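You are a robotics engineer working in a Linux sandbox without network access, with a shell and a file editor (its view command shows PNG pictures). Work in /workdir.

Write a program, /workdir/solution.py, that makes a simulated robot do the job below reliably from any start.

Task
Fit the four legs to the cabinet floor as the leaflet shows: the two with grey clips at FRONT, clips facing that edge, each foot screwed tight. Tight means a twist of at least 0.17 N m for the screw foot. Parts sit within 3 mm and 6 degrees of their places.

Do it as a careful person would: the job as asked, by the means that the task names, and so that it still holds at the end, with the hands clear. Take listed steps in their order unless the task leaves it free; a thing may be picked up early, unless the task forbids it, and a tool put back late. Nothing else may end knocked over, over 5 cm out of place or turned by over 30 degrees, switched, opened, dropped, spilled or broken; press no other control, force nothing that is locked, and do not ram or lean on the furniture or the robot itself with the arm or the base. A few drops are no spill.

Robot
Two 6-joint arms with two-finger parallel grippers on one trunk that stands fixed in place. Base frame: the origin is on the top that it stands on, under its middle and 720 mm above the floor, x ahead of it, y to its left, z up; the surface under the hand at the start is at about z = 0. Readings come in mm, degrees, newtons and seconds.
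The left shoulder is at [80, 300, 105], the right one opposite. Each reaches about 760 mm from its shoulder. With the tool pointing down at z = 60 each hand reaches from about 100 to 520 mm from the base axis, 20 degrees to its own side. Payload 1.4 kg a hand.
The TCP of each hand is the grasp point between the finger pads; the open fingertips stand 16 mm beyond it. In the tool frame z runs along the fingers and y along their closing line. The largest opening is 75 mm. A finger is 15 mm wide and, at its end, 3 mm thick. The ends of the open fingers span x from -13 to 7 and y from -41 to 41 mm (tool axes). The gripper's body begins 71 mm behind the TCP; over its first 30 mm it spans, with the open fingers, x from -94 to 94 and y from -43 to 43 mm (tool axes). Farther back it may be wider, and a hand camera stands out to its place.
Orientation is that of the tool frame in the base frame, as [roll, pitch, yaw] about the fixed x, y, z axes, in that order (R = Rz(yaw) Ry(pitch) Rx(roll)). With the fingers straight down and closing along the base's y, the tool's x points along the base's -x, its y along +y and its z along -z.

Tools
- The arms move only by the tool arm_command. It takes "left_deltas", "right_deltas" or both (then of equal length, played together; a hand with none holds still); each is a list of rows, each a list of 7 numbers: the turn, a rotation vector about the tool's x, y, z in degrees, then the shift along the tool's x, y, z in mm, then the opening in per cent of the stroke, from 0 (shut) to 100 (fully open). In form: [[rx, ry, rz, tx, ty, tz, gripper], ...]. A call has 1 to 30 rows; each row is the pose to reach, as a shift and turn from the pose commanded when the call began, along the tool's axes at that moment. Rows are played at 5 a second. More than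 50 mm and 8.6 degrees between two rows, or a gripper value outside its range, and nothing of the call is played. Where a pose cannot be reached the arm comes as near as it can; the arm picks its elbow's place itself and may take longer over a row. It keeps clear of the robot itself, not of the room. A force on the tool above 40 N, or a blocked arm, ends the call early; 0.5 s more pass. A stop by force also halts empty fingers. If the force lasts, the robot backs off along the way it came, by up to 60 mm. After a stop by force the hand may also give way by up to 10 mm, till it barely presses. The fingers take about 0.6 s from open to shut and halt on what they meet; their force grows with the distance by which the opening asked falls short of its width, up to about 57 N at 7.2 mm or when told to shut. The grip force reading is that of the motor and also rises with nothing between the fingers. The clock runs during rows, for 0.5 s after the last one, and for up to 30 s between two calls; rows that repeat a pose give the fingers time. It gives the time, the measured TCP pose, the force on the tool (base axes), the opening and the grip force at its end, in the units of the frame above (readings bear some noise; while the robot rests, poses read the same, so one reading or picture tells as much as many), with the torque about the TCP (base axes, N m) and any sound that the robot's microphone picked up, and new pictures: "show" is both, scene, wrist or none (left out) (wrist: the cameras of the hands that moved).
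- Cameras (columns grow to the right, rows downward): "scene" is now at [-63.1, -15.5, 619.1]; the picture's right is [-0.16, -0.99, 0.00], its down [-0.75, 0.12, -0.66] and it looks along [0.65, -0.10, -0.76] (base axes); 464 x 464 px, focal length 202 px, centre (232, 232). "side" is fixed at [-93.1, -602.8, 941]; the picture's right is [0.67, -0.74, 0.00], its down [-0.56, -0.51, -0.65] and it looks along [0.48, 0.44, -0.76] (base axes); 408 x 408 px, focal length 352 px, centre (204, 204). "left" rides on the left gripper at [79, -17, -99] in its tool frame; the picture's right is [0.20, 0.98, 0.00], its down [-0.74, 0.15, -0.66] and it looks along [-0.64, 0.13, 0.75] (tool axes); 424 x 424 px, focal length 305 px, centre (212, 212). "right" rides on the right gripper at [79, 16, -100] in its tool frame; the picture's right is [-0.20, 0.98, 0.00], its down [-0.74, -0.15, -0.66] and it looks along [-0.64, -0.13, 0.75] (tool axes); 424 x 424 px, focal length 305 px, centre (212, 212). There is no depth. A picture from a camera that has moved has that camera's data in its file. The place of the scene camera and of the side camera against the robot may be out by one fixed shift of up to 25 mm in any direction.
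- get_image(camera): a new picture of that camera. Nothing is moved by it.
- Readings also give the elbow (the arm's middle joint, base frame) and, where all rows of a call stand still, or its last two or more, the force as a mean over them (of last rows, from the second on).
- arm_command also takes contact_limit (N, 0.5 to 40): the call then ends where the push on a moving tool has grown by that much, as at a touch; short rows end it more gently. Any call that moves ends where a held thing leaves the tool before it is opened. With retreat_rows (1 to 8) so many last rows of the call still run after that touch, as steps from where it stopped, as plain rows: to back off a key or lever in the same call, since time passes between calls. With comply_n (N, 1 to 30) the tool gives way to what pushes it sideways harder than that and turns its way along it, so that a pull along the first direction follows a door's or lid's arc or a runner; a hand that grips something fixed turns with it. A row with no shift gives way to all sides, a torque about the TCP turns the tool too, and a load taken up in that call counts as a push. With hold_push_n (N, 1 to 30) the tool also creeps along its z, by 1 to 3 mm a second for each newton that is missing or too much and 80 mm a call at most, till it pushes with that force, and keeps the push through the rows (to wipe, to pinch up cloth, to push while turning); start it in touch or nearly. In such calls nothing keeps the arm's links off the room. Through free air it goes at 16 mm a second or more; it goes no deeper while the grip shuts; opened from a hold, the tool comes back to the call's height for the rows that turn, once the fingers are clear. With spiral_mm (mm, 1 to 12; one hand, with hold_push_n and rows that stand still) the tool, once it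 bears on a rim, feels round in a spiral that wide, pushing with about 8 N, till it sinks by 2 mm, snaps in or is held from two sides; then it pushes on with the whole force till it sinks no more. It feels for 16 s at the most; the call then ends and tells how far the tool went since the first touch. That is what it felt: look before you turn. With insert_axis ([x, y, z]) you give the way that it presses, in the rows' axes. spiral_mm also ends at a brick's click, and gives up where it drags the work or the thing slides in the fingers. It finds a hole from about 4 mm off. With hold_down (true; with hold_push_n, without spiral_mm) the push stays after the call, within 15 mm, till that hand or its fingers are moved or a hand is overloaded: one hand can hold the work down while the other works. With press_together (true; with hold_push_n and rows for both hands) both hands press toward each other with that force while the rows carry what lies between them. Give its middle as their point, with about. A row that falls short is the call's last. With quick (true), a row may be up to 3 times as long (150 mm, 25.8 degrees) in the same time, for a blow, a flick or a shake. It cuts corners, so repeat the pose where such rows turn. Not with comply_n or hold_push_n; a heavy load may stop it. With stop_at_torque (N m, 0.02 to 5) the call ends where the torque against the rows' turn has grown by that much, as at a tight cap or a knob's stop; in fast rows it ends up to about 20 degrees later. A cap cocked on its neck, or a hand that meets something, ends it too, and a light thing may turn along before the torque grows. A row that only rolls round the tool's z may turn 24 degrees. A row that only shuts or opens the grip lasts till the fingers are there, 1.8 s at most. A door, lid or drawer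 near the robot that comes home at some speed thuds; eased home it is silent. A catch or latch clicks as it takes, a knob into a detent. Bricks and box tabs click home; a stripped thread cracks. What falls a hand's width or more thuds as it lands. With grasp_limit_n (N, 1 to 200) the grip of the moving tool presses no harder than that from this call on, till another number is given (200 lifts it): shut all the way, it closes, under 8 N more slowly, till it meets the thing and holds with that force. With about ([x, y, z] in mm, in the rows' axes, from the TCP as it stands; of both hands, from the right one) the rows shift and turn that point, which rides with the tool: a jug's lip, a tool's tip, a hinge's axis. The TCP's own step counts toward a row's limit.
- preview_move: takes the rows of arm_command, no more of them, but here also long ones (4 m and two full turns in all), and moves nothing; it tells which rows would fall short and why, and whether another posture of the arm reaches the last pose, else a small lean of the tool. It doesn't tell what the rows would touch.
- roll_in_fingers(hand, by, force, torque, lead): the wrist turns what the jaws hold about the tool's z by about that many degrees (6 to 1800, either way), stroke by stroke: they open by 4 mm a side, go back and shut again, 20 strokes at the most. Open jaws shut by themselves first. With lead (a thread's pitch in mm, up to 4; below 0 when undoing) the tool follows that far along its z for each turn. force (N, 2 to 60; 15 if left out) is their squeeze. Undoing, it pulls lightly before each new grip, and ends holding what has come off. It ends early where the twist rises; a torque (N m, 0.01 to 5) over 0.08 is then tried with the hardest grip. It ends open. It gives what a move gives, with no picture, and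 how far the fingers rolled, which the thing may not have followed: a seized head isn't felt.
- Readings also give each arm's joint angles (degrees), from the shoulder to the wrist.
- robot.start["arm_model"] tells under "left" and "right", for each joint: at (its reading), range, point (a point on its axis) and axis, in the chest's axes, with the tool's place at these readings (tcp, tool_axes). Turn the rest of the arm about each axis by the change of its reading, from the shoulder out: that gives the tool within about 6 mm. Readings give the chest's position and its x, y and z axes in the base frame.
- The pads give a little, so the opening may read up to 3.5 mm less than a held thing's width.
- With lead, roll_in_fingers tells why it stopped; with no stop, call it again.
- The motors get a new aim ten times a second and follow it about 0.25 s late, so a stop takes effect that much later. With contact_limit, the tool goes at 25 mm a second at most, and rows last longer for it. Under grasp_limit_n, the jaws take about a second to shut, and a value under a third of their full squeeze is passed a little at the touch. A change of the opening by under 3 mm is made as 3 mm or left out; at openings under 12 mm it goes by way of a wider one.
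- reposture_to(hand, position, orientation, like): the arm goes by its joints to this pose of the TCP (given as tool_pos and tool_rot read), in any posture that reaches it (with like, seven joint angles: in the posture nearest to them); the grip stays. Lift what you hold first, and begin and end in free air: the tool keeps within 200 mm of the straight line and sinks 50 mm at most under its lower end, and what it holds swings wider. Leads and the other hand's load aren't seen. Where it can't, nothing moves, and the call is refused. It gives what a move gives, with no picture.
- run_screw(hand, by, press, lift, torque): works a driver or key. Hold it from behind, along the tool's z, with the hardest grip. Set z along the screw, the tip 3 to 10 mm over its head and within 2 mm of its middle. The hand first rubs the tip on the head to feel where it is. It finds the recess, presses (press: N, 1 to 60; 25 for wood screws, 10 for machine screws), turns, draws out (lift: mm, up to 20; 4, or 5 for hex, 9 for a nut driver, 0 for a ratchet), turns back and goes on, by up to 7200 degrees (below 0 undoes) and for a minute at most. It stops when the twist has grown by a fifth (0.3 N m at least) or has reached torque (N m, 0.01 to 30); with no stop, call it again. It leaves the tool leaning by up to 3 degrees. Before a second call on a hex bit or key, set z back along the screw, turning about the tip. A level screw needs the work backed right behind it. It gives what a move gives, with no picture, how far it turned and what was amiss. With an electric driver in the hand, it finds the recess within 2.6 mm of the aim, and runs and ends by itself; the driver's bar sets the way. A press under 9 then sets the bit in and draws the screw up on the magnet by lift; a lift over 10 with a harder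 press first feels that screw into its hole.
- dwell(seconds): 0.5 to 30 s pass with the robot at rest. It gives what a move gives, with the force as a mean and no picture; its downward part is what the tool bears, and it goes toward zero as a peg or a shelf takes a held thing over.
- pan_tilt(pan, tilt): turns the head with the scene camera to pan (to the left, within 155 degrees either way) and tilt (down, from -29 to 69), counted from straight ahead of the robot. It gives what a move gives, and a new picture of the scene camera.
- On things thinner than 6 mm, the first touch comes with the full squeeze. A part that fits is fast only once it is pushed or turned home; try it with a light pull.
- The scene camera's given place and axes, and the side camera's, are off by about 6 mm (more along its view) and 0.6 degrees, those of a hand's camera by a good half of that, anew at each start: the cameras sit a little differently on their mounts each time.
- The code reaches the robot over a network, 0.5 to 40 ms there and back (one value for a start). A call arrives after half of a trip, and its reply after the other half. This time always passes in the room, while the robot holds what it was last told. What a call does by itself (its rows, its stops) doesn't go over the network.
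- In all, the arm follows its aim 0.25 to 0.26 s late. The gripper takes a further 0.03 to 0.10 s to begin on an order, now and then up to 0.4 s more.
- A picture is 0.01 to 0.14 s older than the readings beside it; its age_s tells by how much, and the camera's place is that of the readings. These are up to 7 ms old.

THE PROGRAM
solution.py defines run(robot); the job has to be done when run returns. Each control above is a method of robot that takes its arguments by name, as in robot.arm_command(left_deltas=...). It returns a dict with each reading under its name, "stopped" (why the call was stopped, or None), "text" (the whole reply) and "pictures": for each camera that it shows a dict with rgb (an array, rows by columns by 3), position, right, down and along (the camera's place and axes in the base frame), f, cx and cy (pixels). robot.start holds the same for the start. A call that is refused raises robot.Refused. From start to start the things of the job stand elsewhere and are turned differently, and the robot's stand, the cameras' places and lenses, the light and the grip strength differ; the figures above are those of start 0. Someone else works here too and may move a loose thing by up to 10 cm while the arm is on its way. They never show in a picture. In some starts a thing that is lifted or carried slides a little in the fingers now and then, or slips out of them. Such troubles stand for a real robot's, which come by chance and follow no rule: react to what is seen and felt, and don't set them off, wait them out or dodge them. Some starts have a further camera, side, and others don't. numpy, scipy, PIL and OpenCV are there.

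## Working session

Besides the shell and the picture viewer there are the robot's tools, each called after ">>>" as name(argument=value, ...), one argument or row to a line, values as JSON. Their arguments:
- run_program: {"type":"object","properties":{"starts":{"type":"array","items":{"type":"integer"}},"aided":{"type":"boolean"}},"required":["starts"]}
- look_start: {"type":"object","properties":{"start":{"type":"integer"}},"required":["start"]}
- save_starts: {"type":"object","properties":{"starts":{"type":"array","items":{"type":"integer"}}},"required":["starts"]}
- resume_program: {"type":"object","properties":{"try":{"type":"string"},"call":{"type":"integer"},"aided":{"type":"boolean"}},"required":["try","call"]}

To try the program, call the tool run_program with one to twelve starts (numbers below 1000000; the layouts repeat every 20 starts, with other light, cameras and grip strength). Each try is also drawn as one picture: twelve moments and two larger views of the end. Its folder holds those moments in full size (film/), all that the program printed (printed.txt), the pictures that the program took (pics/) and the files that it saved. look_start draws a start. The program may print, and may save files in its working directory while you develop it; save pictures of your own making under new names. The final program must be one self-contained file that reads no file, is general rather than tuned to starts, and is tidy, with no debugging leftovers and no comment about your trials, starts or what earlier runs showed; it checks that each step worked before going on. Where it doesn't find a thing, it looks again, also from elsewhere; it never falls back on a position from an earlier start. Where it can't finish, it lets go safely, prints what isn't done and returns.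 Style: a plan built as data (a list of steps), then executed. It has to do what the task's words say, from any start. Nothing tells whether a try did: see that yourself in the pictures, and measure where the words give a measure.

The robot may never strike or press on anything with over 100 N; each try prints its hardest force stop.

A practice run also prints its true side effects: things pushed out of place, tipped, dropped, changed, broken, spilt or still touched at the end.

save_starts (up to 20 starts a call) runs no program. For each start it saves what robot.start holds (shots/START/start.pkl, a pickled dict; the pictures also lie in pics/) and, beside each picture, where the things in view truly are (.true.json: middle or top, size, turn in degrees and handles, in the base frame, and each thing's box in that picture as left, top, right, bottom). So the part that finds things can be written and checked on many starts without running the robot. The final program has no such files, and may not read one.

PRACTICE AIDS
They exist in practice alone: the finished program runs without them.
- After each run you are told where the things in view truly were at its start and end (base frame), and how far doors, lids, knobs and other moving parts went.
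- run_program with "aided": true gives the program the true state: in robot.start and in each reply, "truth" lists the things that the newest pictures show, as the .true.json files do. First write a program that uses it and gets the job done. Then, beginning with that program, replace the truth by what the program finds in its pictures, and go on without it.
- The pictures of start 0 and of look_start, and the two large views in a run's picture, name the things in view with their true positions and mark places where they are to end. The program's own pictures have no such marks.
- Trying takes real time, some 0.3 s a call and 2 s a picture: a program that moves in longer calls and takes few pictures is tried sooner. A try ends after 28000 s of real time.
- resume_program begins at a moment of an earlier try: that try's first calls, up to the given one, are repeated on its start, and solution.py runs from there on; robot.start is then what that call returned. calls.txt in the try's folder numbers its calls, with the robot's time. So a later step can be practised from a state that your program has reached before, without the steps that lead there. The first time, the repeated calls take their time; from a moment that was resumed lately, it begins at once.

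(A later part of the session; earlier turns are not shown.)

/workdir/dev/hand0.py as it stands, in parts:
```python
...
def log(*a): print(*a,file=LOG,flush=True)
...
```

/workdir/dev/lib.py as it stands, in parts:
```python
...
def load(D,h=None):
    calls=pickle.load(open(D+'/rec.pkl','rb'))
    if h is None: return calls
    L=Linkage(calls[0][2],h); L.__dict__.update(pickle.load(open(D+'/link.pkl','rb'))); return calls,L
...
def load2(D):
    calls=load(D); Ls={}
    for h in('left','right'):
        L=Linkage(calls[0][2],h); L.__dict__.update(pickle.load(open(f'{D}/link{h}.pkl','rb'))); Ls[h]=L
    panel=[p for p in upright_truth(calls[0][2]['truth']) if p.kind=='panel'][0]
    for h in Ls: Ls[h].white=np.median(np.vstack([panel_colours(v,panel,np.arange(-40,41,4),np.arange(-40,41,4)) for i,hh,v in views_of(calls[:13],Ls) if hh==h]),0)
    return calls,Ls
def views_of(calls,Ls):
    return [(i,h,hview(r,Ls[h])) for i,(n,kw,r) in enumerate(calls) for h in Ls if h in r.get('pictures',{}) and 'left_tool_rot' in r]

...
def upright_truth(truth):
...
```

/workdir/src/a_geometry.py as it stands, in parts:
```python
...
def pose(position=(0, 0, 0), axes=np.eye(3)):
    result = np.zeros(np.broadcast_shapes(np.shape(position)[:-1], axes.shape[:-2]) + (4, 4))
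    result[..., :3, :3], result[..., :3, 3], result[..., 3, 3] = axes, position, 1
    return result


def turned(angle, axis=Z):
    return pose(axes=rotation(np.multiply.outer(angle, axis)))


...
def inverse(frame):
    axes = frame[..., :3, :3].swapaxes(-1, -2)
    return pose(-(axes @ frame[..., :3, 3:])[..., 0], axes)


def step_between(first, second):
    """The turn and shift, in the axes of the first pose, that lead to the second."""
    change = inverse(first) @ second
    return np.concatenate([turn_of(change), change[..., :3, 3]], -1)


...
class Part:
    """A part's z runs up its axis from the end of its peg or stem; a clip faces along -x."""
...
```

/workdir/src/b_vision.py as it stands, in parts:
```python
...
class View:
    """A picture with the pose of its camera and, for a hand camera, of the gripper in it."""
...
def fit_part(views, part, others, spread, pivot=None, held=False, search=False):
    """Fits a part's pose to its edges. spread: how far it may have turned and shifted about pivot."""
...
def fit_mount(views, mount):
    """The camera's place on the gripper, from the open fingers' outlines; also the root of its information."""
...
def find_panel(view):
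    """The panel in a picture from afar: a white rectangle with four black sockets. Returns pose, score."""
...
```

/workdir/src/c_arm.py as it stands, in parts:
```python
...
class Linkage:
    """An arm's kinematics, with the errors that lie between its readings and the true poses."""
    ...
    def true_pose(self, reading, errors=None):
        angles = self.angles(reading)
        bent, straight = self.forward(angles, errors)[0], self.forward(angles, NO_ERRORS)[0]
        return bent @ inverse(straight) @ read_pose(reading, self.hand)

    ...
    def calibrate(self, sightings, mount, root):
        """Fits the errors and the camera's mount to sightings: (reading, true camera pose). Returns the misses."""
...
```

```bash
cd /workdir && cat src/c_arm.py && cat dev/lib.py && cat dev/hand0.py
```

```text
# ---------------------------------------------------------------------------- kinematics

JOINTS = [0, 1, 3, 4, 5, 6]      # the readings list a seventh joint that this arm lacks
ERROR_SPREAD = np.array([3.0] * 6 + [0.6, 0.6, 2.0, 20.0, 20.0, 5.0])    # joint zeros, then the base
NO_ERRORS = np.zeros(12)


def read_pose(reading, hand):
    roll, pitch, yaw = reading[hand + "_tool_rot"]
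    return pose(reading[hand + "_tool_pos"]) @ turned(yaw, Z) @ turned(pitch, Y) @ turned(roll, X)


class Linkage:
    """An arm's kinematics, with the errors that lie between its readings and the true poses."""

    def __init__(self, start, hand):
        model = start["arm_model"][hand]
        chest = pose(start["chest position"], np.array(start["chest axes"]).T)
        self.hand = hand
        self.rest = np.array(model["at"])[JOINTS]
        self.low, self.high = np.array(model["range"])[JOINTS].T
        self.points = carry(chest, np.array(model["point"])[JOINTS])
        self.axes = unit(np.array(model["axis"])[JOINTS] @ chest[:3, :3].T)
        self.tool = chest @ pose(model["tcp"], rotation(turn_of(np.array(model["tool_axes"]).T)))
        self.errors = NO_ERRORS
        self.mount = inverse(read_pose(start, hand)) @ camera_pose(start["pictures"][hand])

    @property
    def base(self):
        return self.points[0] + self.errors[9:]

    def angles(self, reading):
        return np.array(reading[self.hand + "_joint angles"])[JOINTS]

    def forward(self, angles, errors=None):
        """The tool's pose, and the axis and a point of each joint."""
        errors = self.errors if errors is None else errors
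        turns = rotation((angles + errors[:6] - self.rest)[..., None] * self.axes)
        joints = pose(self.points - (turns @ self.points[..., None])[..., 0], turns)
        links = [pose(self.points[0]) @ nudge(errors[6:]) @ pose(-self.points[0])]
        for index in range(6):
            links.append(links[-1] @ joints[..., index, :, :])
        links = np.stack(links[1:], -3)
        axes = (links[..., :3, :3] @ self.axes[..., None])[..., 0]
        points = (links[..., :3, :3] @ self.points[..., None])[..., 0] + links[..., :3, 3]
        return links[..., -1, :, :] @ self.tool, axes, points

    def true_pose(self, reading, errors=None):
        angles = self.angles(reading)
        bent, straight = self.forward(angles, errors)[0], self.forward(angles, NO_ERRORS)[0]
        return bent @ inverse(straight) @ read_pose(reading, self.hand)

    def solve(self, targets):
        """Joint readings for true poses, and how far they stay from the limits (below 0: out of reach)."""
        goals = targets.reshape(-1, 4, 4)
        angles = np.tile(self.rest, (len(goals), 1))
        swing = heading_of(carry(goals, [(-44, 0, -166)])[:, 0] - self.base)
        angles[:, 0] += wrapped(swing - heading_of(self.tool[:3, 3] - self.points[0])) * self.axes[0, 2]
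        angles[:, 5] += wrapped(heading_of(goals[:, :3, 1]) - heading_of(self.tool[:3, 1]) - swing) * self.axes[5, 2]
        active = np.arange(len(goals))
        for _ in range(20):
            frames, axes, points = self.forward(angles[active])
            turn = np.degrees(np.cross(frames[:, :3, :3], goals[active, :3, :3], axis=1).sum(-1) / 2)
            miss = np.c_[turn * 3, goals[active, :3, 3] - frames[:, :3, 3]]
            slopes = np.concatenate([axes * 3, np.radians(np.cross(axes, frames[:, None, :3, 3] - points))], -1)
            change = np.linalg.solve(slopes @ slopes.swapaxes(1, 2) + 0.02 * np.eye(6), slopes @ miss[..., None])
            change = change[..., 0] * 25 / np.maximum(abs(change).max(1), 25)
            angles[active] = np.clip(angles[active] + change, self.low - 40, self.high + 40)
            active = active[length(miss) > 0.05]
            if not len(active):
                break
        room = np.minimum(angles - self.low, self.high - angles).min(1)
        room[abs(self.forward(angles)[0] - goals).max((1, 2)) > 0.2] = -99
        return angles.reshape(*targets.shape[:-2], 6), room.reshape(targets.shape[:-2])

    def calibrate(self, sightings, mount, root):
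        """Fits the errors and the camera's mount to sightings: (reading, true camera pose). Returns the misses."""
        def misses(values):
            seen = [step_between(self.true_pose(reading, values[:12]) @ mount @ nudge(values[12:]), camera)
                    / [0.12, 0.12, 0.12, 0.6, 0.6, 0.6] for reading, camera in sightings]
            return np.concatenate(seen + [values[:12] / ERROR_SPREAD, root @ values[12:]])

        result = least_squares(misses, np.r_[self.errors, np.zeros(6)], loss="soft_l1", f_scale=2)
        self.errors, self.mount = result.x[:12], mount @ nudge(result.x[12:])
        return np.sqrt(np.mean(result.fun[:6 * len(sightings)].reshape(-1, 6) ** 2, axis=1))
import glob,pickle,sys,time
sys.path.insert(0,'/workdir/dev')
exec(''.join(open(f).read() for f in sorted(glob.glob('/workdir/src/[a-y]_*.py'))))
np.set_printoptions(suppress=True,linewidth=200,precision=2)
def draw(view,items,others=(),k=1.5,crop=None,gamma=.7):
    im=(255*(view.rgb[:,:,::-1]/255.)**gamma).astype(np.uint8); x0,y0,x1,y1=crop or (0,0,*view.size)
    im=cv2.resize(im[y0:y1,x0:x1],None,fx=k,fy=k,interpolation=cv2.INTER_CUBIC)
    for part,frame,held in items:
        e=Sketch(view,part,frame,others,held).edges()
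        if not len(e.points): continue
        p=view.project(e.points); off,w=view.find_edges(p,e.normals,e.signs,e.channels,2)
        for a,o,ww in zip(p,off,w): cv2.circle(im,tuple(((a+.5-[x0,y0])*k*16-8).astype(int)),14,(0,255,0) if ww>.3 and abs(o)<1 else (0,0,255),-1,cv2.LINE_AA,4)
    return im
def sheet(ims,cols,out='/workdir/pics/m.png'):
    ims=list(ims)
    while len(ims)%cols: ims.append(ims[0]*0)
    cv2.imwrite(out,np.vstack([np.hstack(ims[i:i+cols]) for i in range(0,len(ims),cols)]))
def load(D,h=None):
    calls=pickle.load(open(D+'/rec.pkl','rb'))
    if h is None: return calls
    L=Linkage(calls[0][2],h); L.__dict__.update(pickle.load(open(D+'/link.pkl','rb'))); return calls,L
def hview(r,L):
    T=L.true_pose(r); v=View(r['pictures'][L.hand],T@L.mount,T,r[L.hand+'_width'],getattr(L,'white',None)); v.tool=T; return v

def wire(view,part,crop,k=4,gamma=.55):
    im=(255*(view.rgb[:,:,::-1]/255.)**gamma).astype(np.uint8); x0,y0,x1,y1=crop
    im=cv2.copyMakeBorder(im,200,200,200,200,0)
    im=cv2.resize(im[y0+200:y1+200,x0+200:x1+200],None,fx=k,fy=k,interpolation=cv2.INTER_CUBIC); raw=im.copy()
    for s in SHAPES[part.kind].solids:
        p=view.project(carry(part.pose,s.corners)); hull=cv2.convexHull(((p+.5-[x0,y0])*k*16-8).astype(np.int32)); cv2.polylines(im,[hull],True,(0,255,0),1,cv2.LINE_AA,4)
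    return raw,im

def load2(D):
    calls=load(D); Ls={}
    for h in('left','right'):
        L=Linkage(calls[0][2],h); L.__dict__.update(pickle.load(open(f'{D}/link{h}.pkl','rb'))); Ls[h]=L
    panel=[p for p in upright_truth(calls[0][2]['truth']) if p.kind=='panel'][0]
    for h in Ls: Ls[h].white=np.median(np.vstack([panel_colours(v,panel,np.arange(-40,41,4),np.arange(-40,41,4)) for i,hh,v in views_of(calls[:13],Ls) if hh==h]),0)
    return calls,Ls
def views_of(calls,Ls):
    return [(i,h,hview(r,Ls[h])) for i,(n,kw,r) in enumerate(calls) for h in Ls if h in r.get('pictures',{}) and 'left_tool_rot' in r]

def boxes_on(v,boxes,crop=None,k=2,gamma=.75):
    im=(255*(v.rgb[:,:,::-1]/255.)**gamma).astype(np.uint8); x0,y0,x1,y1=crop or (0,0,*v.size)
    im=cv2.resize(im[y0:y1,x0:x1],None,fx=k,fy=k,interpolation=cv2.INTER_CUBIC)
    for c in boxes:
        for a in range(8):
            for b in (a^1,a^2,a^4):
                if b<a: continue
                p=c[a]+np.linspace(0,1,12)[:,None]*(c[b]-c[a]); l=v.local(p); p=v.pixels(l[l[:,2]>20])
                if len(p)>1: cv2.polylines(im,[((p+.5-[x0,y0])*k*16-8).astype(np.int32)],False,(0,0,255) if a&4 and b&4 else (255,255,0),1,cv2.LINE_AA,4)
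    return im

NAMES={'cabinet floor panel':'panel','plain leg':'plain leg','plinth clip leg':'clip leg','screw foot':'foot'}
def upright_truth(truth):
    out=[]
    for t in truth:
        k=NAMES.get(t['name'])
        if k and t['tilt']<3:
            S=turned(t['yaw']+90.); c=np.array(t['centre'],float)+(k=='clip leg')*4.6*S[:3,0]
            out.append(Part(k,pose((c[0],c[1],0 if k=='panel' else c[2]-(21.3 if k=='foot' else 45)))@S))
    return out
import pickle,time
np.set_printoptions(suppress=True,linewidth=200,precision=2)
LOG=open('log.txt','w')
def log(*a): print(*a,file=LOG,flush=True)
class Rec:
    def __init__(s,robot): s.robot=robot; s.start=robot.start; s.Refused=robot.Refused; s.calls=[('start',{},robot.start)]
    def __getattr__(s,n):
        def f(**kw):
            r=getattr(s.robot,n)(**kw); s.calls.append((n,kw,r)); return r
        return f
    def save(s): pickle.dump(s.calls,open('rec.pkl','wb'))
def extra(r): return ' | '.join(l for l in r['text'].split('\n') if not l.startswith(('left_','right_','chest','head','clock')) and 'joints allow' not in l)
class Hand:
    def __init__(s,robot,name,link=None):
        s.robot,s.name,s.link,s.reading,s.opening=robot,name,link or Linkage(robot.start,name),robot.start,100
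        s.aim=read_pose(s.reading,name)
    @property
    def pose(s): return s.link.true_pose(s.reading)
    @property
    def width(s): return s.reading[s.name+'_width']
    def note(s,tag,target=None):
        r=s.reading;n=s.name; P=s.pose
        log(len(s.robot.calls)-1,tag,'t',r['clock'],'at',P[:3,3],'' if target is None else f'err {turn_of(P[:3,:3]@target[:3,:3].T)} {P[:3,3]-target[:3,3]}','F',r[n+'_ft_force'],r[n+'_moment'],'w',r[n+'_width'],r[n+'_gripper_force'],r['stopped'] or '',extra(r))
    def rows(s,rows,show='none',**kw):
        s.reading=s.robot.arm_command(**{s.name+'_deltas':[[*map(float,r),float(s.opening)] for r in rows]},show=show,**kw); s.aim=s.aim@nudge(np.array(rows[-1]))
    def move(s,*targets,pace=40,wait=0,free=True,tag='move',**kw):
        if free: s.aim=read_pose(s.reading,s.name)
        q=s.link.angles(s.reading); last=s.aim; rows=[]
        for T in targets:
            q,room=s.link.solve(T,q)
            if room<0: log('out of reach',room,q)
            G=s.link.forward(q)[0]; d=step_between(last,G); n=int(max(1,np.ceil(np.linalg.norm(d[:3])/8),np.ceil(np.linalg.norm(d[3:])/pace)))
            rows+=[step_between(s.aim,last@nudge(d*k/n)) for k in range(1,n+1)]; last=G
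        s.rows(rows+rows[-1:]*wait,**kw); s.note(tag,targets[-1])
    def grip(s,opening,**kw):
        s.opening=opening; s.rows([np.zeros(6)]*1,**kw); s.note('grip')
    def view(s):
        if s.name not in s.reading.get('pictures',{}): s.reading={**s.reading,**s.robot.get_image(camera=s.name)}
        T=s.pose; return View(s.reading['pictures'][s.name],T@s.link.mount,T,s.width)
    def viewpoint(s,target,heading,lean,distance):
        T=hand_pose((0,0,0),heading,lean); spot=carry(T@s.link.mount,unit(np.array([0,-.25,1]))*distance)
        return pose(target-spot)@T
def calibrate(h,panel):
    to=panel.place[:2]-h.link.points[0,:2]; radial=np.degrees(np.arctan2(to[1],to[0])); shots=[]
    for dh,lean,dist,back in((0,15,300,20),(45,10,270,50),(10,0,250,70),(-45,15,300,50),(-10,25,320,0)):
        for extra_lean in range(0,30,5):
            T=h.viewpoint(np.r_[panel.place[:2]-unit(to)*back,30],radial+dh,lean+extra_lean,dist); T[2,3]=max(T[2,3],150)
            if h.link.solve(T)[1]>2: break
        else: continue
        h.move(T,show='wrist',wait=1,tag='cal'); shots.append(h.reading)
    h.link.mount_prior=fit_mount([View(r['pictures'][h.name],width=r[h.name+'_width']) for r in shots],h.link.mount); h.link.mount=h.link.mount_prior[0]
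    for r in shots:
        T=h.link.true_pose(r); v=View(r['pictures'][h.name],T@h.link.mount,T,r[h.name+'_width'])
        f=fit_part(v,panel,[],[3,3,3,16,16,6],pose(v.camera[:3,3])); log('cal',round(f.support,2),f.count)
        if f.support>.7: h.link.sightings.append((r,panel.pose@inverse(f.pose)@v.camera))
    log('cal',h.link.calibrate(),h.link.errors)
def truth_parts(r):
    out=[]
    for t in r['truth']:
        k={'cabinet floor panel':'panel','plain leg':'plain leg','plinth clip leg':'clip leg','screw foot':'foot'}.get(t['name'])
        if k: out.append(Part(k,pose((t['centre'][0]+5*(k=='clip leg'),t['centre'][1],0 if k=='panel' else 12))))
    return sorted(out,key=lambda p:(p.kind!='panel',p.kind,p.place[1]))
def tr(r,name): return [(t['centre'],t['yaw'],t['tilt'],t['foot_top_z'],{k:v for k,v in t.items() if k not in('name','centre','yaw','tilt','foot_top_z','size','box')}) for t in r.get('truth',[]) if name in t['name']]
def run(robot):
    robot=Rec(robot)
    try: go(robot)
    finally: robot.save()
```

```bash
cd /workdir && cat dev/ex7.py dev/ex8.py dev/t3.py dev/t4.py dev/t5.py dev/ex5.py; nproc; free -g; python3 -c "import json;print(json.load(open('start0/pics/000_scene.true.json')))" 2>/dev/null | head -c 3000; ls start0/pics
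```

```text
NAMES={'cabinet floor panel':'panel','plain leg':'plain leg','plinth clip leg':'clip leg','screw foot':'foot'}
def nearest(r,kind,p):
    c=[t for t in r['truth'] if NAMES.get(t['name'])==kind]
    return min(c,key=lambda t:np.linalg.norm(np.array(t['centre'])-p)) if c else None
def brief(t): return t and (t['centre'],t['yaw'],t['tilt'])
def go(robot):
    parts=truth_parts(robot.start); panel=parts[0]
    log('START',[(p.kind,p.place[:2]) for p in parts])
    hands={n:Hand(robot,n) for n in('left','right')}; side={'left':1,'right':-1}
    def use(n):
        h=hands[n]; h.reading={**[c[2] for c in robot.calls if 'left_tool_rot' in c[2]][-1],'pictures':{}}; return h
    def park(h): h.move(hand_pose((*(h.pose[:2,3]+[-15,10*side[h.name]]),200),-25*side[h.name],35),hand_pose((300,300*side[h.name],230),0,30),tag='park')
    for n in hands:
        h=use(n); calibrate(h,panel); park(h)
        pickle.dump(h.link.__dict__,open(f'link{n}.pkl','wb'))
    r=robot.get_image(camera='scene'); parts=truth_parts(r); log('AFTER',[(p.kind,p.place[:2]) for p in parts])
    for kind,sx,n in[(k,x,n) for k,x in(('clip leg',-75),('plain leg',75),('foot',75),('foot',-75)) for n in hands]:
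        h=use(n); s=side[n]; foot=kind=='foot'
        seat=panel.pose@pose((sx,90*s,115 if foot else 33))
        p=min([p for p in parts if p.kind==kind and (p.place[1]-panel.place[1])*s>0],key=lambda p:np.linalg.norm(p.place-seat[:3,3])); parts.remove(p)
        mid=np.array([-5*(kind=='clip leg'),0,21.5 if foot else 45])
        G=hand_pose((0,0,HEAD_MIDDLE),-20*s,25)@pose((3,0,1)) if foot else hand_pose((0,0,73),-20*s,20)
        h.move(raised(p.pose@G,130 if foot else 85)); h.move(raised(p.pose@G,50),show='wrist',wait=1)
        t=nearest(h.reading,kind,p.place+mid); d=t and np.array(t['centre'])-p.place-mid
        if t is None or np.linalg.norm(d)>3:
            log('EVENT moved',kind,p.place,brief(t)); r=robot.get_image(camera='scene'); log([(t['name'],brief(t)) for t in r['truth']]); park(h); continue
        T=p.pose@G; h.move(T,pace=25,wait=1); h.move(T,wait=1); h.grip(0)
        if not 28<h.width<54: log('EVENT nogrip',kind); r=robot.get_image(camera='scene'); log([(t['name'],brief(t)) for t in r['truth']]); h.grip(100); h.move(raised(T,100)); park(h); continue
        hold=inverse(h.pose)@p.pose; T=h.pose; lost=False
        up=seat[2,3]+(20 if foot else 30)-12
        for tag,Ts in(('lift',[raised(T,30),raised(T,up)]),('carry',[raised(seat,up+12-seat[2,3])@inverse(hold)])):
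            h.move(*Ts,show='wrist',wait=1,tag=tag)
            e=carry(h.pose@hold,mid); t=nearest(h.reading,kind,e)
            if h.reading['stopped'] or h.width<25 or t is None or np.linalg.norm(t['centre']-e)>3 or t['tilt']>2:
                log('EVENT',tag,kind,'expected',e,brief(t),'w',h.width,h.reading['stopped'],extra(h.reading))
                if h.width<25 or h.reading['stopped']:
                    robot.dwell(seconds=2); r=robot.get_image(camera='scene'); log('EVENT lost',[(brief(t)) for t in r['truth'] if NAMES.get(t['name'])==kind]); lost=True; break
        if lost: h.grip(100); park(h); continue
        T=seat@inverse(hold); h.move(raised(T,12 if foot else 22),wait=1); h.move(raised(T,12 if foot else 22),wait=1); h.move(raised(T,-3),pace=4,free=False,wait=2,tag='down',show='wrist')
        t=nearest(h.reading,kind,seat[:3,3]+mid)
        if t is None or np.linalg.norm(t['centre']-seat[:3,3]-mid)>3: log('EVENT notin',kind,brief(t))
        h.move(h.pose,free=False); h.grip(100); h.move(raised(h.pose,8)@pose((0,0,-30))); park(h)
def go(robot):
    parts=truth_parts(robot.start); panel=parts[0]
    hands={n:Hand(robot,n) for n in('left','right')}
    def use(n):
        h=hands[n]; h.reading={**[c[2] for c in robot.calls if 'left_tool_rot' in c[2]][-1],'pictures':{}}; return h
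    for n,s in(('left',1),('right',-1)):
        h=use(n); calibrate(h,panel); h.move(hand_pose((300,300*s,230),0,30))
        pickle.dump(h.link.__dict__,open(f'link{n}.pkl','wb'))
    h=use('right'); h.move(hand_pose((290,-160,140),30,8))
    l=use('left'); l.move(hand_pose((290,130,290),-80,42),wait=1)
    for hd in(-60,-30,0,45,90,130):
        h=use('right'); h.move(hand_pose((290,-160,140),hd,8),wait=1)
        l=use('left'); l.rows([np.zeros(6)],show='wrist'); l.note('SIDE')
    l.move(hand_pose((300,300,230),0,30))
    h=use('right'); h.move(hand_pose((260,-300,160),0,20))
    foot=Part('foot',pose((260,-330,12))); G=hand_pose((0,0,34),0,25)@pose((3,0,1)); T=foot.pose@G
    h.move(raised(T,50),wait=1); h.move(T,pace=25,wait=1); h.move(T,wait=1); h.grip(0); h.move(raised(T,40),raised(T,110))
    spot=np.array([150,-130.]); radial=62
    P=pose((*spot,0))@spin(radial-90)@pose(axes=rotation([0,56,0])); P=pose((0,0,0))@P
    c=np.vstack([s.corners for s in SHAPES['foot'].solids]); P=raised(P,2-carry(P,c)[:,2].min()); mid=carry(P,[0,0,34]); P=pose((*(spot-mid[:2]),0))@P
    T=P@G; log('room',h.link.solve(T)[1],T)
    h.move(hand_pose((170,-200,160),0,10)); h.move(raised(T,60),wait=1,show='wrist'); h.move(raised(T,12),wait=1); h.move(T,pace=5,wait=1,show='wrist'); log(tr(h.reading,'foot'))
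    h.grip(100); h.move(T@pose((0,0,-50)),show='wrist',wait=3); log(tr(h.reading,'foot'))
    for hd,lean in((62,10),(10,0),(-30,-20)):
        V=h.viewpoint(np.r_[spot,15],hd,lean,220); log('room',h.link.solve(V)[1],V[:3,3])
        if h.link.solve(V)[1]>3: h.move(raised(h.pose,20),V,show='wrist',wait=1); log(tr(h.reading,'foot'))
from lib import *
st=pickle.load(open('/workdir/shots/0/start.pkl','rb')); L=Linkage(st,'right'); print(L.axes)
rng=np.random.default_rng(0); q=rng.uniform(L.low,L.high,(30000,6)); q[:,0]=rng.uniform(-60,90,30000); T=L.forward(q)[0]
k=(T[:,2,2]<-.5)&(T[:,2,3]>10)&(T[:,2,3]<300)&(length(T[:,:2,3]-L.base[:2])>150)&(abs(wrapped(heading_of(T[:,:3,3]-L.base)-q[:,0]))<60); q=q[k];T=T[k]
t=time.time(); a,room=L.solve(T); print(len(T),time.time()-t,np.mean(room>=0),np.mean(abs(a-q).max(1)<.5)); print(q[room<0][:8],a[room<0][:8])
print(L.solve(hand_pose((150,-130,28),-28,-31)))
calls,Ls=load2('/workdir/runs/011_start5'); parts=upright_truth(calls[0][2]['truth']); panel=[p for p in parts if p.kind=='panel'][0]
vs=views_of(calls,Ls); print([ink_near_edge([v for i,h,v in vs if 0<i<12],panel,s) for s in(-1,1)])
ims=[]
for i,h,v in vs:
    if i in(2,7,62,75):
        ims+=[(255*(v.rgb[:,:,::-1]/255.)**.7).astype(np.uint8),np.dstack([(v.evidence([panel])*127+128).astype(np.uint8)]*3)]
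sheet([cv2.resize(i,None,fx=.8,fy=.8) for i in ims[0::2]+ims[1::2]],4)
from lib import *
data=[]
for D in sorted(glob.glob('/workdir/runs/01[01]_*')):
    calls,Ls=load2(D); parts=upright_truth(calls[0][2]['truth']); panel=[p for p in parts if p.kind=='panel'][0]
    for hand in('left','right'):
        rows=[]
        for i,h,v in views_of(calls,Ls):
            if h!=hand or i>15: continue
            lab=np.zeros(v.rgb.shape[:2],np.uint8)
            for x in np.arange(100,480,38):
                for y in np.arange(-250,250,50): v.paint(lab,box((x,x+38),(y,y+50),(0,0.1))+[0,panel.place[1]+75,0],1)
            for x in np.arange(-132,132,33):
                for y in np.arange(-285,355,40): v.paint(lab,carry(panel.pose,box((x,x+33),(y,y+40),(0,12))),2)
            for x in np.arange(-120,120,40):
                for y in np.arange(-132,132,44): v.paint(lab,carry(panel.pose,box((x,x+40),(y,y+44),(12,30))),3)
            for p in sorted(parts,key=lambda p:p.kind!='panel'):
                for s in SHAPES[p.kind].solids: v.paint(lab,carry(p.pose,s.corners),(6 if p.kind=='panel' else 4) if s.tone==DARK else 5)
            lab[v.gripper_mask()]=0
            er=np.where(cv2.erode(lab,np.ones((5,5),np.uint8))==cv2.dilate(lab,np.ones((5,5),np.uint8)),lab,0)
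            med=[np.median(v.rgb[er==k],0) if (er==k).sum()>50 else np.zeros(3)*np.nan for k in range(1,6)]
            rows.append(np.r_[np.concatenate(med),np.percentile(v.rgb[er==4][:,1],[10,90]) if (er==4).sum()>50 else [np.nan]*2,np.percentile(v.rgb[er==2][:,1],[5,50])if (er==2).sum()>50 else [np.nan]*2])
            data.append((D,h,i,v.rgb.astype(np.uint8),er))
        rows=np.array(rows); print(D[-6:],hand[0],np.nanmedian(rows,0).round().astype(int),'panelG range',np.nanmin(rows[:,7]),np.nanmax(rows[:,7]))
pickle.dump(data,open('/workdir/dev/pix.pkl','wb'))
from lib import *
data=pickle.load(open('pix.pkl','rb')); white={}
for D,h,i,rgb,er in data:
    if (er==3).sum()>500: white.setdefault((D,h),[]).append(np.median(rgb[er==3],0))
white={k:np.median(v,0) for k,v in white.items()}
rng=np.random.default_rng(0); X=[];Y=[]
def feats(c):
    m=c.mean(-1); a=(c[...,0]-c[...,1])/(m+.1); b=(c[...,2]-c[...,1])/(m+.1); return np.stack([m,a,b],-1)
for D,h,i,rgb,er in data:
    f=feats(cv2.GaussianBlur(rgb.astype(np.float32),(0,0),1)/white[D,h])
    for k in range(1,7):
        p=f[er==k]
        if len(p): X.append(p[rng.integers(len(p),size=min(300,len(p)))]); Y+=[k]*len(X[-1])
X=np.vstack(X);Y=np.array(Y)
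im=np.full((600,1200,3),255,np.uint8); col={1:(0,140,255),2:(0,180,0),3:(255,0,0),4:(0,0,0),5:(255,0,255),6:(90,90,90)}
for j in rng.permutation(len(X))[:40000]:
    m,a,b=X[j]
    cv2.circle(im,(int(m*500),int(400-a*1200)),1,col[Y[j]],-1); cv2.circle(im,(600+int(m*500),int(150-b*1200)),1,col[Y[j]],-1)
for m in np.arange(0,1.2,.1):
    for o in(0,600): cv2.putText(im,f'{m:.1f}',(o+int(m*500),595),0,.4,(0,0,255))
for a in np.arange(-.3,.35,.05): cv2.putText(im,f'{a:.2f}',(0,int(400-a*1200)),0,.4,(0,0,255)); cv2.putText(im,f'{a:.2f}',(590,int(150-a*1200)),0,.4,(0,0,255))
cv2.imwrite('../pics/m.png',im)
def go(robot):
    st=pickle.load(open('/workdir/shots/0/start.pkl','rb'))
    L=Linkage(st,'right'); L.__dict__.update(pickle.load(open('/workdir/runs/004_start0/link.pkl','rb'))); pickle.dump(L.__dict__,open('link.pkl','wb'))
    h=Hand(robot,'right',L); h.opening=0
    z=148.0; axis=(250,-165)
    def at(hd,z,lean=25): return hand_pose((*axis,z),hd,lean)@pose((3,0,1))
    h.grip(100); h.move(at(20,z)); hd=20
    def near(r): return [t for t in tr(r,'foot') if abs(t[0][1]+165)<20]
    for k in range(40):
        h.move(*[at(a,z) for a in np.linspace(hd,95,int(abs(95-hd)/7.5)+2)[1:]],wait=1,tag='back'); h.grip(0)
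        h.move(*[at(95-a,z-a/120) for a in np.arange(7.5,120.1,7.5)],wait=2,free=False,tag=f'stroke {k}',stop_at_torque=.15,show='wrist' if k%3==0 else 'none'); hd=heading_of(h.pose@spin(180)); z-=1
        if k%3==0:
            t=near(h.reading); log(t)
            if t: z=t[0][3][0]+HEAD_MIDDLE-.5
        if h.reading['stopped']: break
        h.grip(100)
    h.view(); log(near(h.reading))
    h.grip(100)
    for k in range(3):
        h.move(*[at(a,z) for a in np.linspace(hd,95,int(abs(95-hd)/7.5)+2)[1:]],wait=1,tag='back'); h.grip(0)
        for a in np.arange(4,100,4):
            h.move(at(95-a,z),wait=2,free=False,tag=f'creep {a}',show='wrist' if a%24==0 else 'none'); hd=95-a
            if a%24==0: log(near(h.reading))
            if h.reading['stopped']: break
        h.grip(100)
    h.move(raised(h.pose,50),show='wrist')
2
               total        used        free      shared  buff/cache   available
Mem:               3           0           3           0           0           3
Swap:              0           0           0
000_left.json
000_left.png
000_right.json
000_right.png
000_scene.json
000_scene.png
000_side.json
000_side.png
```

View /workdir/start0/pics/000_side.png

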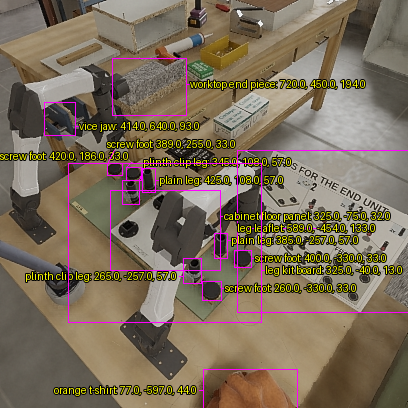

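View /workdir/start0/pics/000_scene.png

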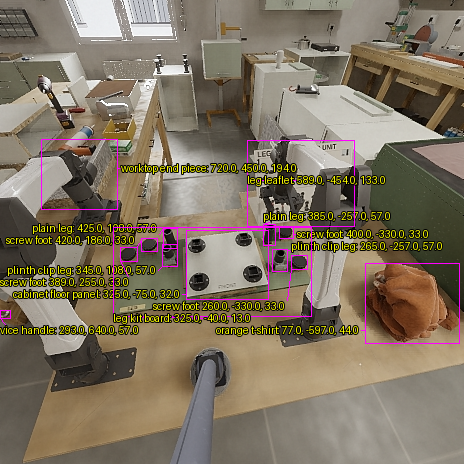

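```bash
cd /workdir/dev && cat > t6.py <<'EOF'
from lib import *
for D in sorted(glob.glob('/workdir/runs/01[01]_*')):
    calls=load(D); st=calls[0][2]; truth=upright_truth(st['truth']); tp=[p for p in truth if p.kind=='panel'][0]
    t=time.time(); P,score=find_panel(View(st['pictures']['scene'])); 
    if P[0,0]<0: P=P@turned(180)
    print(D[-6:],'panel',step_between(tp.pose,P),round(score,2),round(time.time()-t,2))
    panel=Part('panel',P)
    for h in('left','right'):
        t=time.time()
        L=Linkage(st,h); shots=[r for n,kw,r in calls[1:14] if h in r.get('pictures',{}) and 'left_tool_rot' in r][:5]
        mount,root=fit_mount([View(r['pictures'][h]) for r in shots],L.mount); L.mount=mount; S=[]; sup=[]
        for r in shots:
            T=L.true_pose(r); v=View(r['pictures'][h],T@L.mount,T,r[h+'_width'])
            f=fit_part([v],panel,[],[3,3,3,16,16,8],pose(v.camera[:3,3]),search=True); sup.append((round(f.support,2),f.count))
            if f.support>.7: S.append((r,panel.pose@inverse(f.pose)@v.camera))
        miss=L.calibrate(S,mount,root)
        L0=Linkage(st,h); L0.__dict__.update(pickle.load(open(f'{D}/link{h}.pkl','rb')))
        d=np.array([step_between(inverse(tp.pose)@L0.true_pose(r),inverse(P)@L.true_pose(r)) for n,kw,r in calls if 'left_tool_rot' in r])
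        print('  ',h,sup,miss,'diff',abs(d).max(0),round(time.time()-t,1))
EOF
python3 t6.py
```

```text
start1 panel [ 0.  0.  0. -8. 18.  0.] 0.9 0.64
   left [(np.float64(0.92), 454), (np.float64(0.95), 426), (np.float64(0.98), 459), (np.float64(0.97), 471), (np.float64(0.95), 436)] [0.49 1.   0.75 0.64 0.83] diff [0.1  0.07 0.06 0.46 0.42 0.19] 3.4
   right [(np.float64(0.96), 476), (np.float64(0.94), 478), (np.float64(1.0), 338), (np.float64(0.97), 497), (np.float64(0.95), 470)] [0.44 0.77 0.99 0.56 0.37] diff [0.03 0.03 0.01 0.13 0.2  0.2 ] 3.1
start2 panel [  0.   0.   0.  -2. -17.   0.] 0.89 0.63
   left [(np.float64(0.95), 450), (np.float64(0.97), 437), (np.float64(0.98), 417), (np.float64(0.97), 464), (np.float64(0.95), 430)] [0.21 0.92 0.7  0.69 0.52] diff [0.08 0.02 0.03 0.36 0.29 0.19] 3.4
   right [(np.float64(0.96), 482), (np.float64(0.97), 479), (np.float64(0.97), 446), (np.float64(0.98), 503), (np.float64(0.96), 487)] [0.55 0.43 0.68 0.4  0.43] diff [0.04 0.02 0.02 0.32 0.21 0.2 ] 2.9
start3 panel [  0.   0.   0.  -8. -14.   0.] 0.85 0.59
   left [(np.float64(0.94), 469), (np.float64(0.98), 434), (np.float64(0.98), 443), (np.float64(0.96), 458), (np.float64(0.94), 448)] [0.42 0.84 0.66 0.74 0.55] diff [0.09 0.02 0.02 0.47 0.19 0.19] 3.0
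   right [(np.float64(0.96), 468), (np.float64(0.97), 470), (np.float64(1.0), 373), (np.float64(0.99), 495), (np.float64(0.99), 470)] [0.49 0.63 0.63 0.51 0.46] diff [0.04 0.02 0.02 0.36 0.25 0.22] 2.9
start4 panel [  0.   0.   0. -20.   4.   0.] 0.9 0.58
   left [(np.float64(0.97), 461), (np.float64(0.98), 425), (np.float64(0.97), 438), (np.float64(0.98), 461), (np.float64(0.97), 446)] [0.54 0.79 0.48 0.5  0.28] diff [0.06 0.02 0.03 0.16 0.07 0.17] 3.0
   right [(np.float64(0.97), 484), (np.float64(0.96), 475), (np.float64(1.0), 388), (np.float64(0.97), 518), (np.float64(0.99), 483)] [0.42 0.83 1.04 0.55 0.5 ] diff [0.02 0.03 0.01 0.12 0.17 0.08] 2.1
start5 panel [  0.   0.   0. -23.  -2.   0.] 0.89 0.55
   left [(np.float64(0.93), 467), (np.float64(0.95), 442), (np.float64(0.97), 438), (np.float64(0.96), 453), (np.float64(0.93), 445)] [0.51 1.02 0.68 0.65 0.53] diff [0.05 0.01 0.01 0.53 0.35 0.28] 2.5
   right [(np.float64(0.94), 466), (np.float64(0.95), 482), (np.float64(0.98), 394), (np.float64(0.98), 483), (np.float64(0.94), 474)] [0.52 0.52 0.53 0.53 0.38] diff [0.05 0.03 0.02 0.14 0.29 0.34] 3.7
start6 panel [ 0.  0.  0.  7. 19.  0.] 0.9 0.55
   left [(np.float64(0.95), 471), (np.float64(0.95), 411), (np.float64(0.97), 423), (np.float64(0.96), 448), (np.float64(0.95), 453)] [0.65 1.19 0.7  0.63 0.49] diff [0.08 0.07 0.05 0.35 0.5  0.26] 2.6
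   right [(np.float64(0.95), 465), (np.float64(0.96), 465), (np.float64(0.99), 417), (np.float64(0.98), 484), (np.float64(0.97), 478)] [0.44 0.52 0.75 0.49 0.48] diff [0.04 0.02 0.02 0.15 0.24 0.21] 3.0
start7 panel [  0.   0.   0. -11. -14.   0.] 0.9 0.6
   left [(np.float64(0.96), 423), (np.float64(0.98), 370), (np.float64(0.97), 424), (np.float64(0.97), 469), (np.float64(0.96), 420)] [0.7  0.88 0.93 1.01 0.57] diff [0.02 0.02 0.02 0.42 0.35 0.18] 2.9
   right [(np.float64(0.94), 463), (np.float64(0.96), 468), (np.float64(1.0), 368), (np.float64(0.98), 482), (np.float64(0.95), 480)] [0.89 0.57 0.62 0.53 0.45] diff [0.02 0.04 0.01 0.12 0.28 0.28] 3.3
start8 panel [ 0.  0.  0.  7. 16.  0.] 0.9 0.52
   left [(np.float64(0.96), 426), (np.float64(0.97), 465), (np.float64(0.98), 442), (np.float64(0.97), 480), (np.float64(0.95), 411)] [0.84 0.92 0.56 0.49 0.54] diff [0.04 0.04 0.02 0.3  0.18 0.18] 3.3
   right [(np.float64(0.99), 469), (np.float64(0.96), 489), (np.float64(1.0), 359), (np.float64(0.97), 449), (np.float64(0.97), 468)] [0.65 0.83 1.16 0.45 0.47] diff [0.01 0.01 0.01 0.08 0.12 0.09] 3.9
start9 panel [ 0.  0.  0. -5. 13.  0.] 0.9 0.62
   left [(np.float64(0.97), 464), (np.float64(0.97), 428), (np.float64(0.98), 445), (np.float64(0.98), 450), (np.float64(0.96), 439)] [0.6  1.09 0.66 0.61 0.68] diff [0.05 0.03 0.03 0.21 0.09 0.19] 1.9
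   right [(np.float64(0.97), 463), (np.float64(0.98), 470), (np.float64(1.0), 366), (np.float64(0.98), 466), (np.float64(0.96), 477)] [0.18 0.66 0.93 0.49 0.38] diff [0.01 0.01 0.01 0.06 0.07 0.1 ] 1.8
```

```bash
cd /workdir/dev && cat > t7.py <<'EOF'
from lib import *
calls,Ls=load2('/workdir/runs/011_start3')
vs=views_of(calls,Ls)
print([(i,h) for i,h,v in vs])
print(open('/workdir/runs/011_start3/log.txt').read()[-6000:])
print(calls[0][2]['truth'])
EOF
python3 t7.py | cut -c1-260 | head -70
```

```text
[(0, 'left'), (0, 'right'), (1, 'left'), (2, 'left'), (3, 'left'), (4, 'left'), (5, 'left'), (7, 'right'), (8, 'right'), (9, 'right'), (10, 'right'), (11, 'right'), (15, 'left'), (19, 'left'), (20, 'left'), (23, 'left'), (29, 'right'), (33, 'right'), (34, 'rig
 [397.84  16.85 147.12]  F [1.2, 0.4, -0.5] [-0.01, -0.01, -0.01] w 74.5 0.0  
82 move t 116.7 at [386.43  21.64 180.82] err [-0.07 -0.18 -0.2 ] [ 0.62  0.38 -1.41] F [-0.4, 0.6, -0.6] [-0.01, 0.0, 0.01] w 74.5 0.0  
83 park t 119.3 at [299.26 299.17 230.37] err [-0.17  0.1   0.52] [-0.74 -0.83  0.37] F [-0.3, -0.2, -1.5] [0.0, -0.03, 0.0] w 74.5 0.0  
84 move t 120.5 at [ 397.93 -331.3   177.14] err [ 0.01  0.01 -0.12] [ 0.09 -0.51  1.82] F [-0.8, 1.0, -0.3] [-0.03, -0.03, 0.04] w 75.1 0.0  
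85 move t 121.9 at [ 397.   -330.14   95.51] err [-0.08 -0.02  0.04] [-0.84  0.65  0.19] F [0.5, -0.6, 0.2] [0.03, 0.0, 0.01] w 75.1 0.0  
86 move t 123.2 at [ 397.18 -330.99   44.67] err [ 0.    0.01 -0.01] [-0.66 -0.21 -0.65] F [0.4, -0.9, 0.4] [-0.02, 0.0, 0.02] w 75.1 0.0  
87 move t 124.2 at [ 397.98 -331.1    44.39] err [-0.03  0.11 -0.01] [ 0.14 -0.31 -0.93] F [-1.0, 1.2, 0.2] [0.0, 0.0, 0.02] w 75.1 0.1  
88 grip t 125.7 at [ 398.38 -331.2    44.4 ]  F [-0.2, 0.8, 0.2] [-0.02, 0.02, 0.0] w 50.5 51.8  
89 lift t 127.2 at [ 400.08 -330.79  167.67] err [ 0.  -0.  -0.1] [1.7  0.41 0.28] F [-1.7, -0.4, -0.9] [0.04, 0.01, 0.0] w 50.5 51.8  
90 carry t 129.0 at [ 396.05 -165.5   168.77] err [ 0.1  -0.14  0.49] [-2.33  0.7   1.37] F [-0.9, -0.5, -0.4] [-0.01, 0.05, 0.02] w 50.5 52.1  
91 move t 129.9 at [ 397.69 -167.64  158.02] err [ 0.09  0.17 -0.08] [-0.69 -1.44 -1.38] F [-1.4, -0.6, -1.3] [-0.01, -0.02, 0.01] w 50.5 52.1  
92 move t 130.9 at [ 399.07 -166.03  159.52] err [ 0.12  0.07 -0.07] [0.69 0.17 0.12] F [-0.5, -0.7, -1.4] [0.0, 0.0, 0.01] w 50.5 51.8  
93 down t 132.6 at [ 397.78 -166.01  145.71] err [ 0.09  0.16 -0.08] [-0.6   0.19  1.31] F [-0.6, 0.5, 5.2] [-0.01, 0.02, -0.02] w 50.5 52.3  
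94 move t 133.4 at [ 397.68 -166.11  145.91] err [ 0.03 -0.09  0.  ] [-0.1  -0.11  0.2 ] F [-0.2, 0.0, 1.3] [-0.02, 0.01, -0.01] w 50.5 51.9  
95 grip t 134.3 at [ 398.07 -166.2   146.11]  F [0.5, -0.7, 0.6] [0.01, -0.01, 0.03] w 75.1 0.1  
96 move t 135.1 at [ 387.59 -169.87  179.3 ] err [-0.03  0.1   0.1 ] [ 1.37  0.65 -2.03] F [-0.4, 0.1, -0.8] [-0.01, -0.03, -0.01] w 75.1 0.2  
97 park t 136.9 at [ 298.69 -299.82  232.66] err [ 0.   -0.21 -0.07] [-1.31  0.18  2.66] F [0.1, -0.7, 0.7] [0.02, -0.01, 0.0] w 75.1 0.1  
98 move t 138.1 at [385.9  256.79 176.9 ] err [-0.11  0.11  0.11] [-0.95  1.    1.57] F [-0.9, -0.5, -0.1] [0.03, 0.01, 0.05] w 74.5 0.0  
99 move t 139.4 at [386.75 255.78  96.65] err [ 0.44  0.01 -0.14] [-0.09 -0.    1.32] F [-0.7, 0.3, 0.5] [-0.03, -0.02, 0.0] w 74.5 0.0  
100 move t 140.8 at [387.39 255.37  43.82] err [ 0.01  0.18 -0.15] [ 0.55 -0.42 -1.51] F [-0.6, -0.7, 0.1] [0.01, 0.03, -0.01] w 74.5 0.1  
101 move t 141.7 at [386.6  255.57  43.69] err [-0.01 -0.13 -0.11] [-0.24 -0.22 -1.63] F [0.1, 0.0, 0.5] [0.02, -0.01, 0.01] w 74.5 0.1  
102 grip t 143.2 at [387.   255.67  44.03]  F [0.9, 0.2, -0.1] [-0.02, 0.0, 0.0] w 50.5 51.7  
103 lift t 144.8 at [386.35 257.38 164.83] err [-0.   -0.01  0.2 ] [-0.66  1.71 -2.2 ] F [-0.8, -0.5, 0.2] [0.01, 0.01, 0.02] w 50.5 51.9  
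104 carry t 147.1 at [246.61  13.75 168.48] err [-0.24 -0.19 -0.27] [-1.39 -1.91  1.44] F [0.3, 0.8, -0.9] [0.0, 0.0, -0.03] w 50.5 51.9  
105 move t 148.1 at [247.51  15.71 159.61] err [ 0.41 -0.01 -0.  ] [-0.5   0.05  0.58] F [0.3, -0.2, 0.4] [-0.03, 0.03, -0.02] w 50.5 51.6  
106 move t 149.0 at [249.15  15.81 158.36] err [0.07 0.12 0.12] [ 1.14  0.15 -0.68] F [0.8, -0.2, -0.4] [-0.02, -0.02, 0.0] w 50.5 52.0  
107 down t 150.8 at [249.19  15.46 146.16] err [-0.26  0.02 -0.01] [ 1.18 -0.2   2.13] F [0.1, -0.2, 3.8] [0.03, 0.0, 0.0] w 50.5 52.0  
108 move t 151.5 at [249.68  15.18 146.36] err [0.24 0.13 0.09] [ 0.5  -0.29  0.2 ] F [-1.3, 2.6, 0.3] [-0.01, 0.04, -0.01] w 50.5 51.9  
109 grip t 152.5 at [250.4   15.57 146.1 ]  F [-1.0, -0.6, 0.4] [0.01, 0.0, 0.0] w 74.5 0.1  
110 move t 153.2 at [238.67  20.91 178.64] err [-0.06  0.05 -0.24] [ 0.09  0.74 -2.64] F [0.0, 0.5, -0.7] [-0.01, 0.01, -0.02] w 74.5 0.1  
111 park t 155.8 at [298.6  299.72 233.15] err [-0.17 -0.3   0.52] [-1.4  -0.28  3.15] F [-0.3, -1.2, 0.9] [-0.01, 0.03, 0.02] w 74.5 0.0  
112 move t 156.9 at [ 258.15 -332.27  173.98] err [-0.31  0.29 -0.22] [ 0.31 -1.49 -1.35] F [0.1, 0.4, 1.0] [0.03, 0.0, 0.02] w 75.1 0.1  
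113 move t 158.1 at [ 256.32 -329.85   96.33] err [ 0.03 -0.11  0.37] [-1.52  0.93  1.  ] F [1.0, 0.7, 0.7] [0.01, 0.01, 0.01] w 75.1 0.0  
114 move t 159.4 at [ 258.93 -330.36   45.03] err [ 0.03 -0.12 -0.13] [ 1.09  0.43 -0.3 ] F [0.1, -0.7, -0.1] [0.0, 0.01, -0.01] w 75.1 0.0  
115 move t 160.4 at [ 257.83 -331.26   44.03] err [ 0.08  0.   -0.19] [-0.01 -0.48 -1.3 ] F [0.8, 0.8, -0.4] [0.0, -0.01, -0.03] w 75.1 0.1  
116 grip t 162.1 at [ 257.93 -330.77   44.13]  F [-1.2, -0.3, 1.1] [0.0, -0.01, -0.02] w 50.5 51.7  
117 lift t 163.6 at [ 256.74 -332.61  167.15] err [-0.11  0.07 -0.24] [-1.19 -1.84  0.02] F [-0.8, 0.0, 0.2] [-0.01, 0.03, -0.01] w 50.5 51.9  
118 carry t 165.4 at [ 247.61 -164.94  170.47] err [0.39 0.06 0.28] [-0.32  0.83  3.34] F [0.5, 0.0, 0.0] [0.07, 0.0, 0.0] w 50.5 52.0  
119 move t 166.3 at [ 248.17 -165.88  157.92] err [-0.13  0.41  0.21] [ 0.24 -0.11 -1.21] F [-0.3, 0.1, 0.2] [-0.02, 0.04, 0.06] w 50.5 51.5  
120 move t 167.3 at [ 248.37 -165.78  158.81] err [ 0.08 -0.17 -0.18] [ 0.44 -0.01 -0.32] F [0.6, 0.9, 0.3] [0.0, -0.02, 0.02] w 50.5 51.7  
121 down t 169.0 at [ 247.47 -165.63  145.29] err [ 0.41 -0.26 -0.15] [-0.46  0.14  1.16] F [-2.0, -0.6, 8.9] [-0.03, 0.13, 0.01] w 50.5 51.6  
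122 move t 169.8 at [ 246.58 -165.13  145.68] err [ 0.02 -0.32 -0.14] [-0.89  0.5   0.39] F [-1.1, -1.4, 5.1] [0.01, 0.14, 0.05] w 50.5 51.9  
123 grip t 171.2 at [ 246.48 -165.03  146.07]  F [0.0, 0.2, -1.2] [0.03, 0.02, -0.01] w 74.5 0.0  
124 move t 171.9 at [ 236.58 -169.68  178.67] err [-0.03  0.09  0.1 ] [ 2.29 -0.09 -2.43] F [0.9, 0.9, -0.1] [0.01, -0.01, -0.01] w 74.5 0.1  
125 park t 173.7 at [ 298.31 -302.4   230.06] err [ 0.09 -0.31 -0.42] [-1.69 -2.4   0.06] F [-0.4, 0.8, -0.2] [0.0, 0.01, 0.0] w 74.5 0.0  

[{'name': 'plinth clip leg', 'centre': [345.0, 108.0, 57.0], 'size': [40.0, 47.0, 90.0], 'yaw': -90.0, 'tilt': 0, 'foot_top_z': [12.0, 102.0]}, {'name': 'plinth clip leg', 'centre': [265.0, -257.0, 57.0], 'size': [40.0, 47.0, 90.0], 'yaw': -90.0, 'tilt': 0, 'f
```

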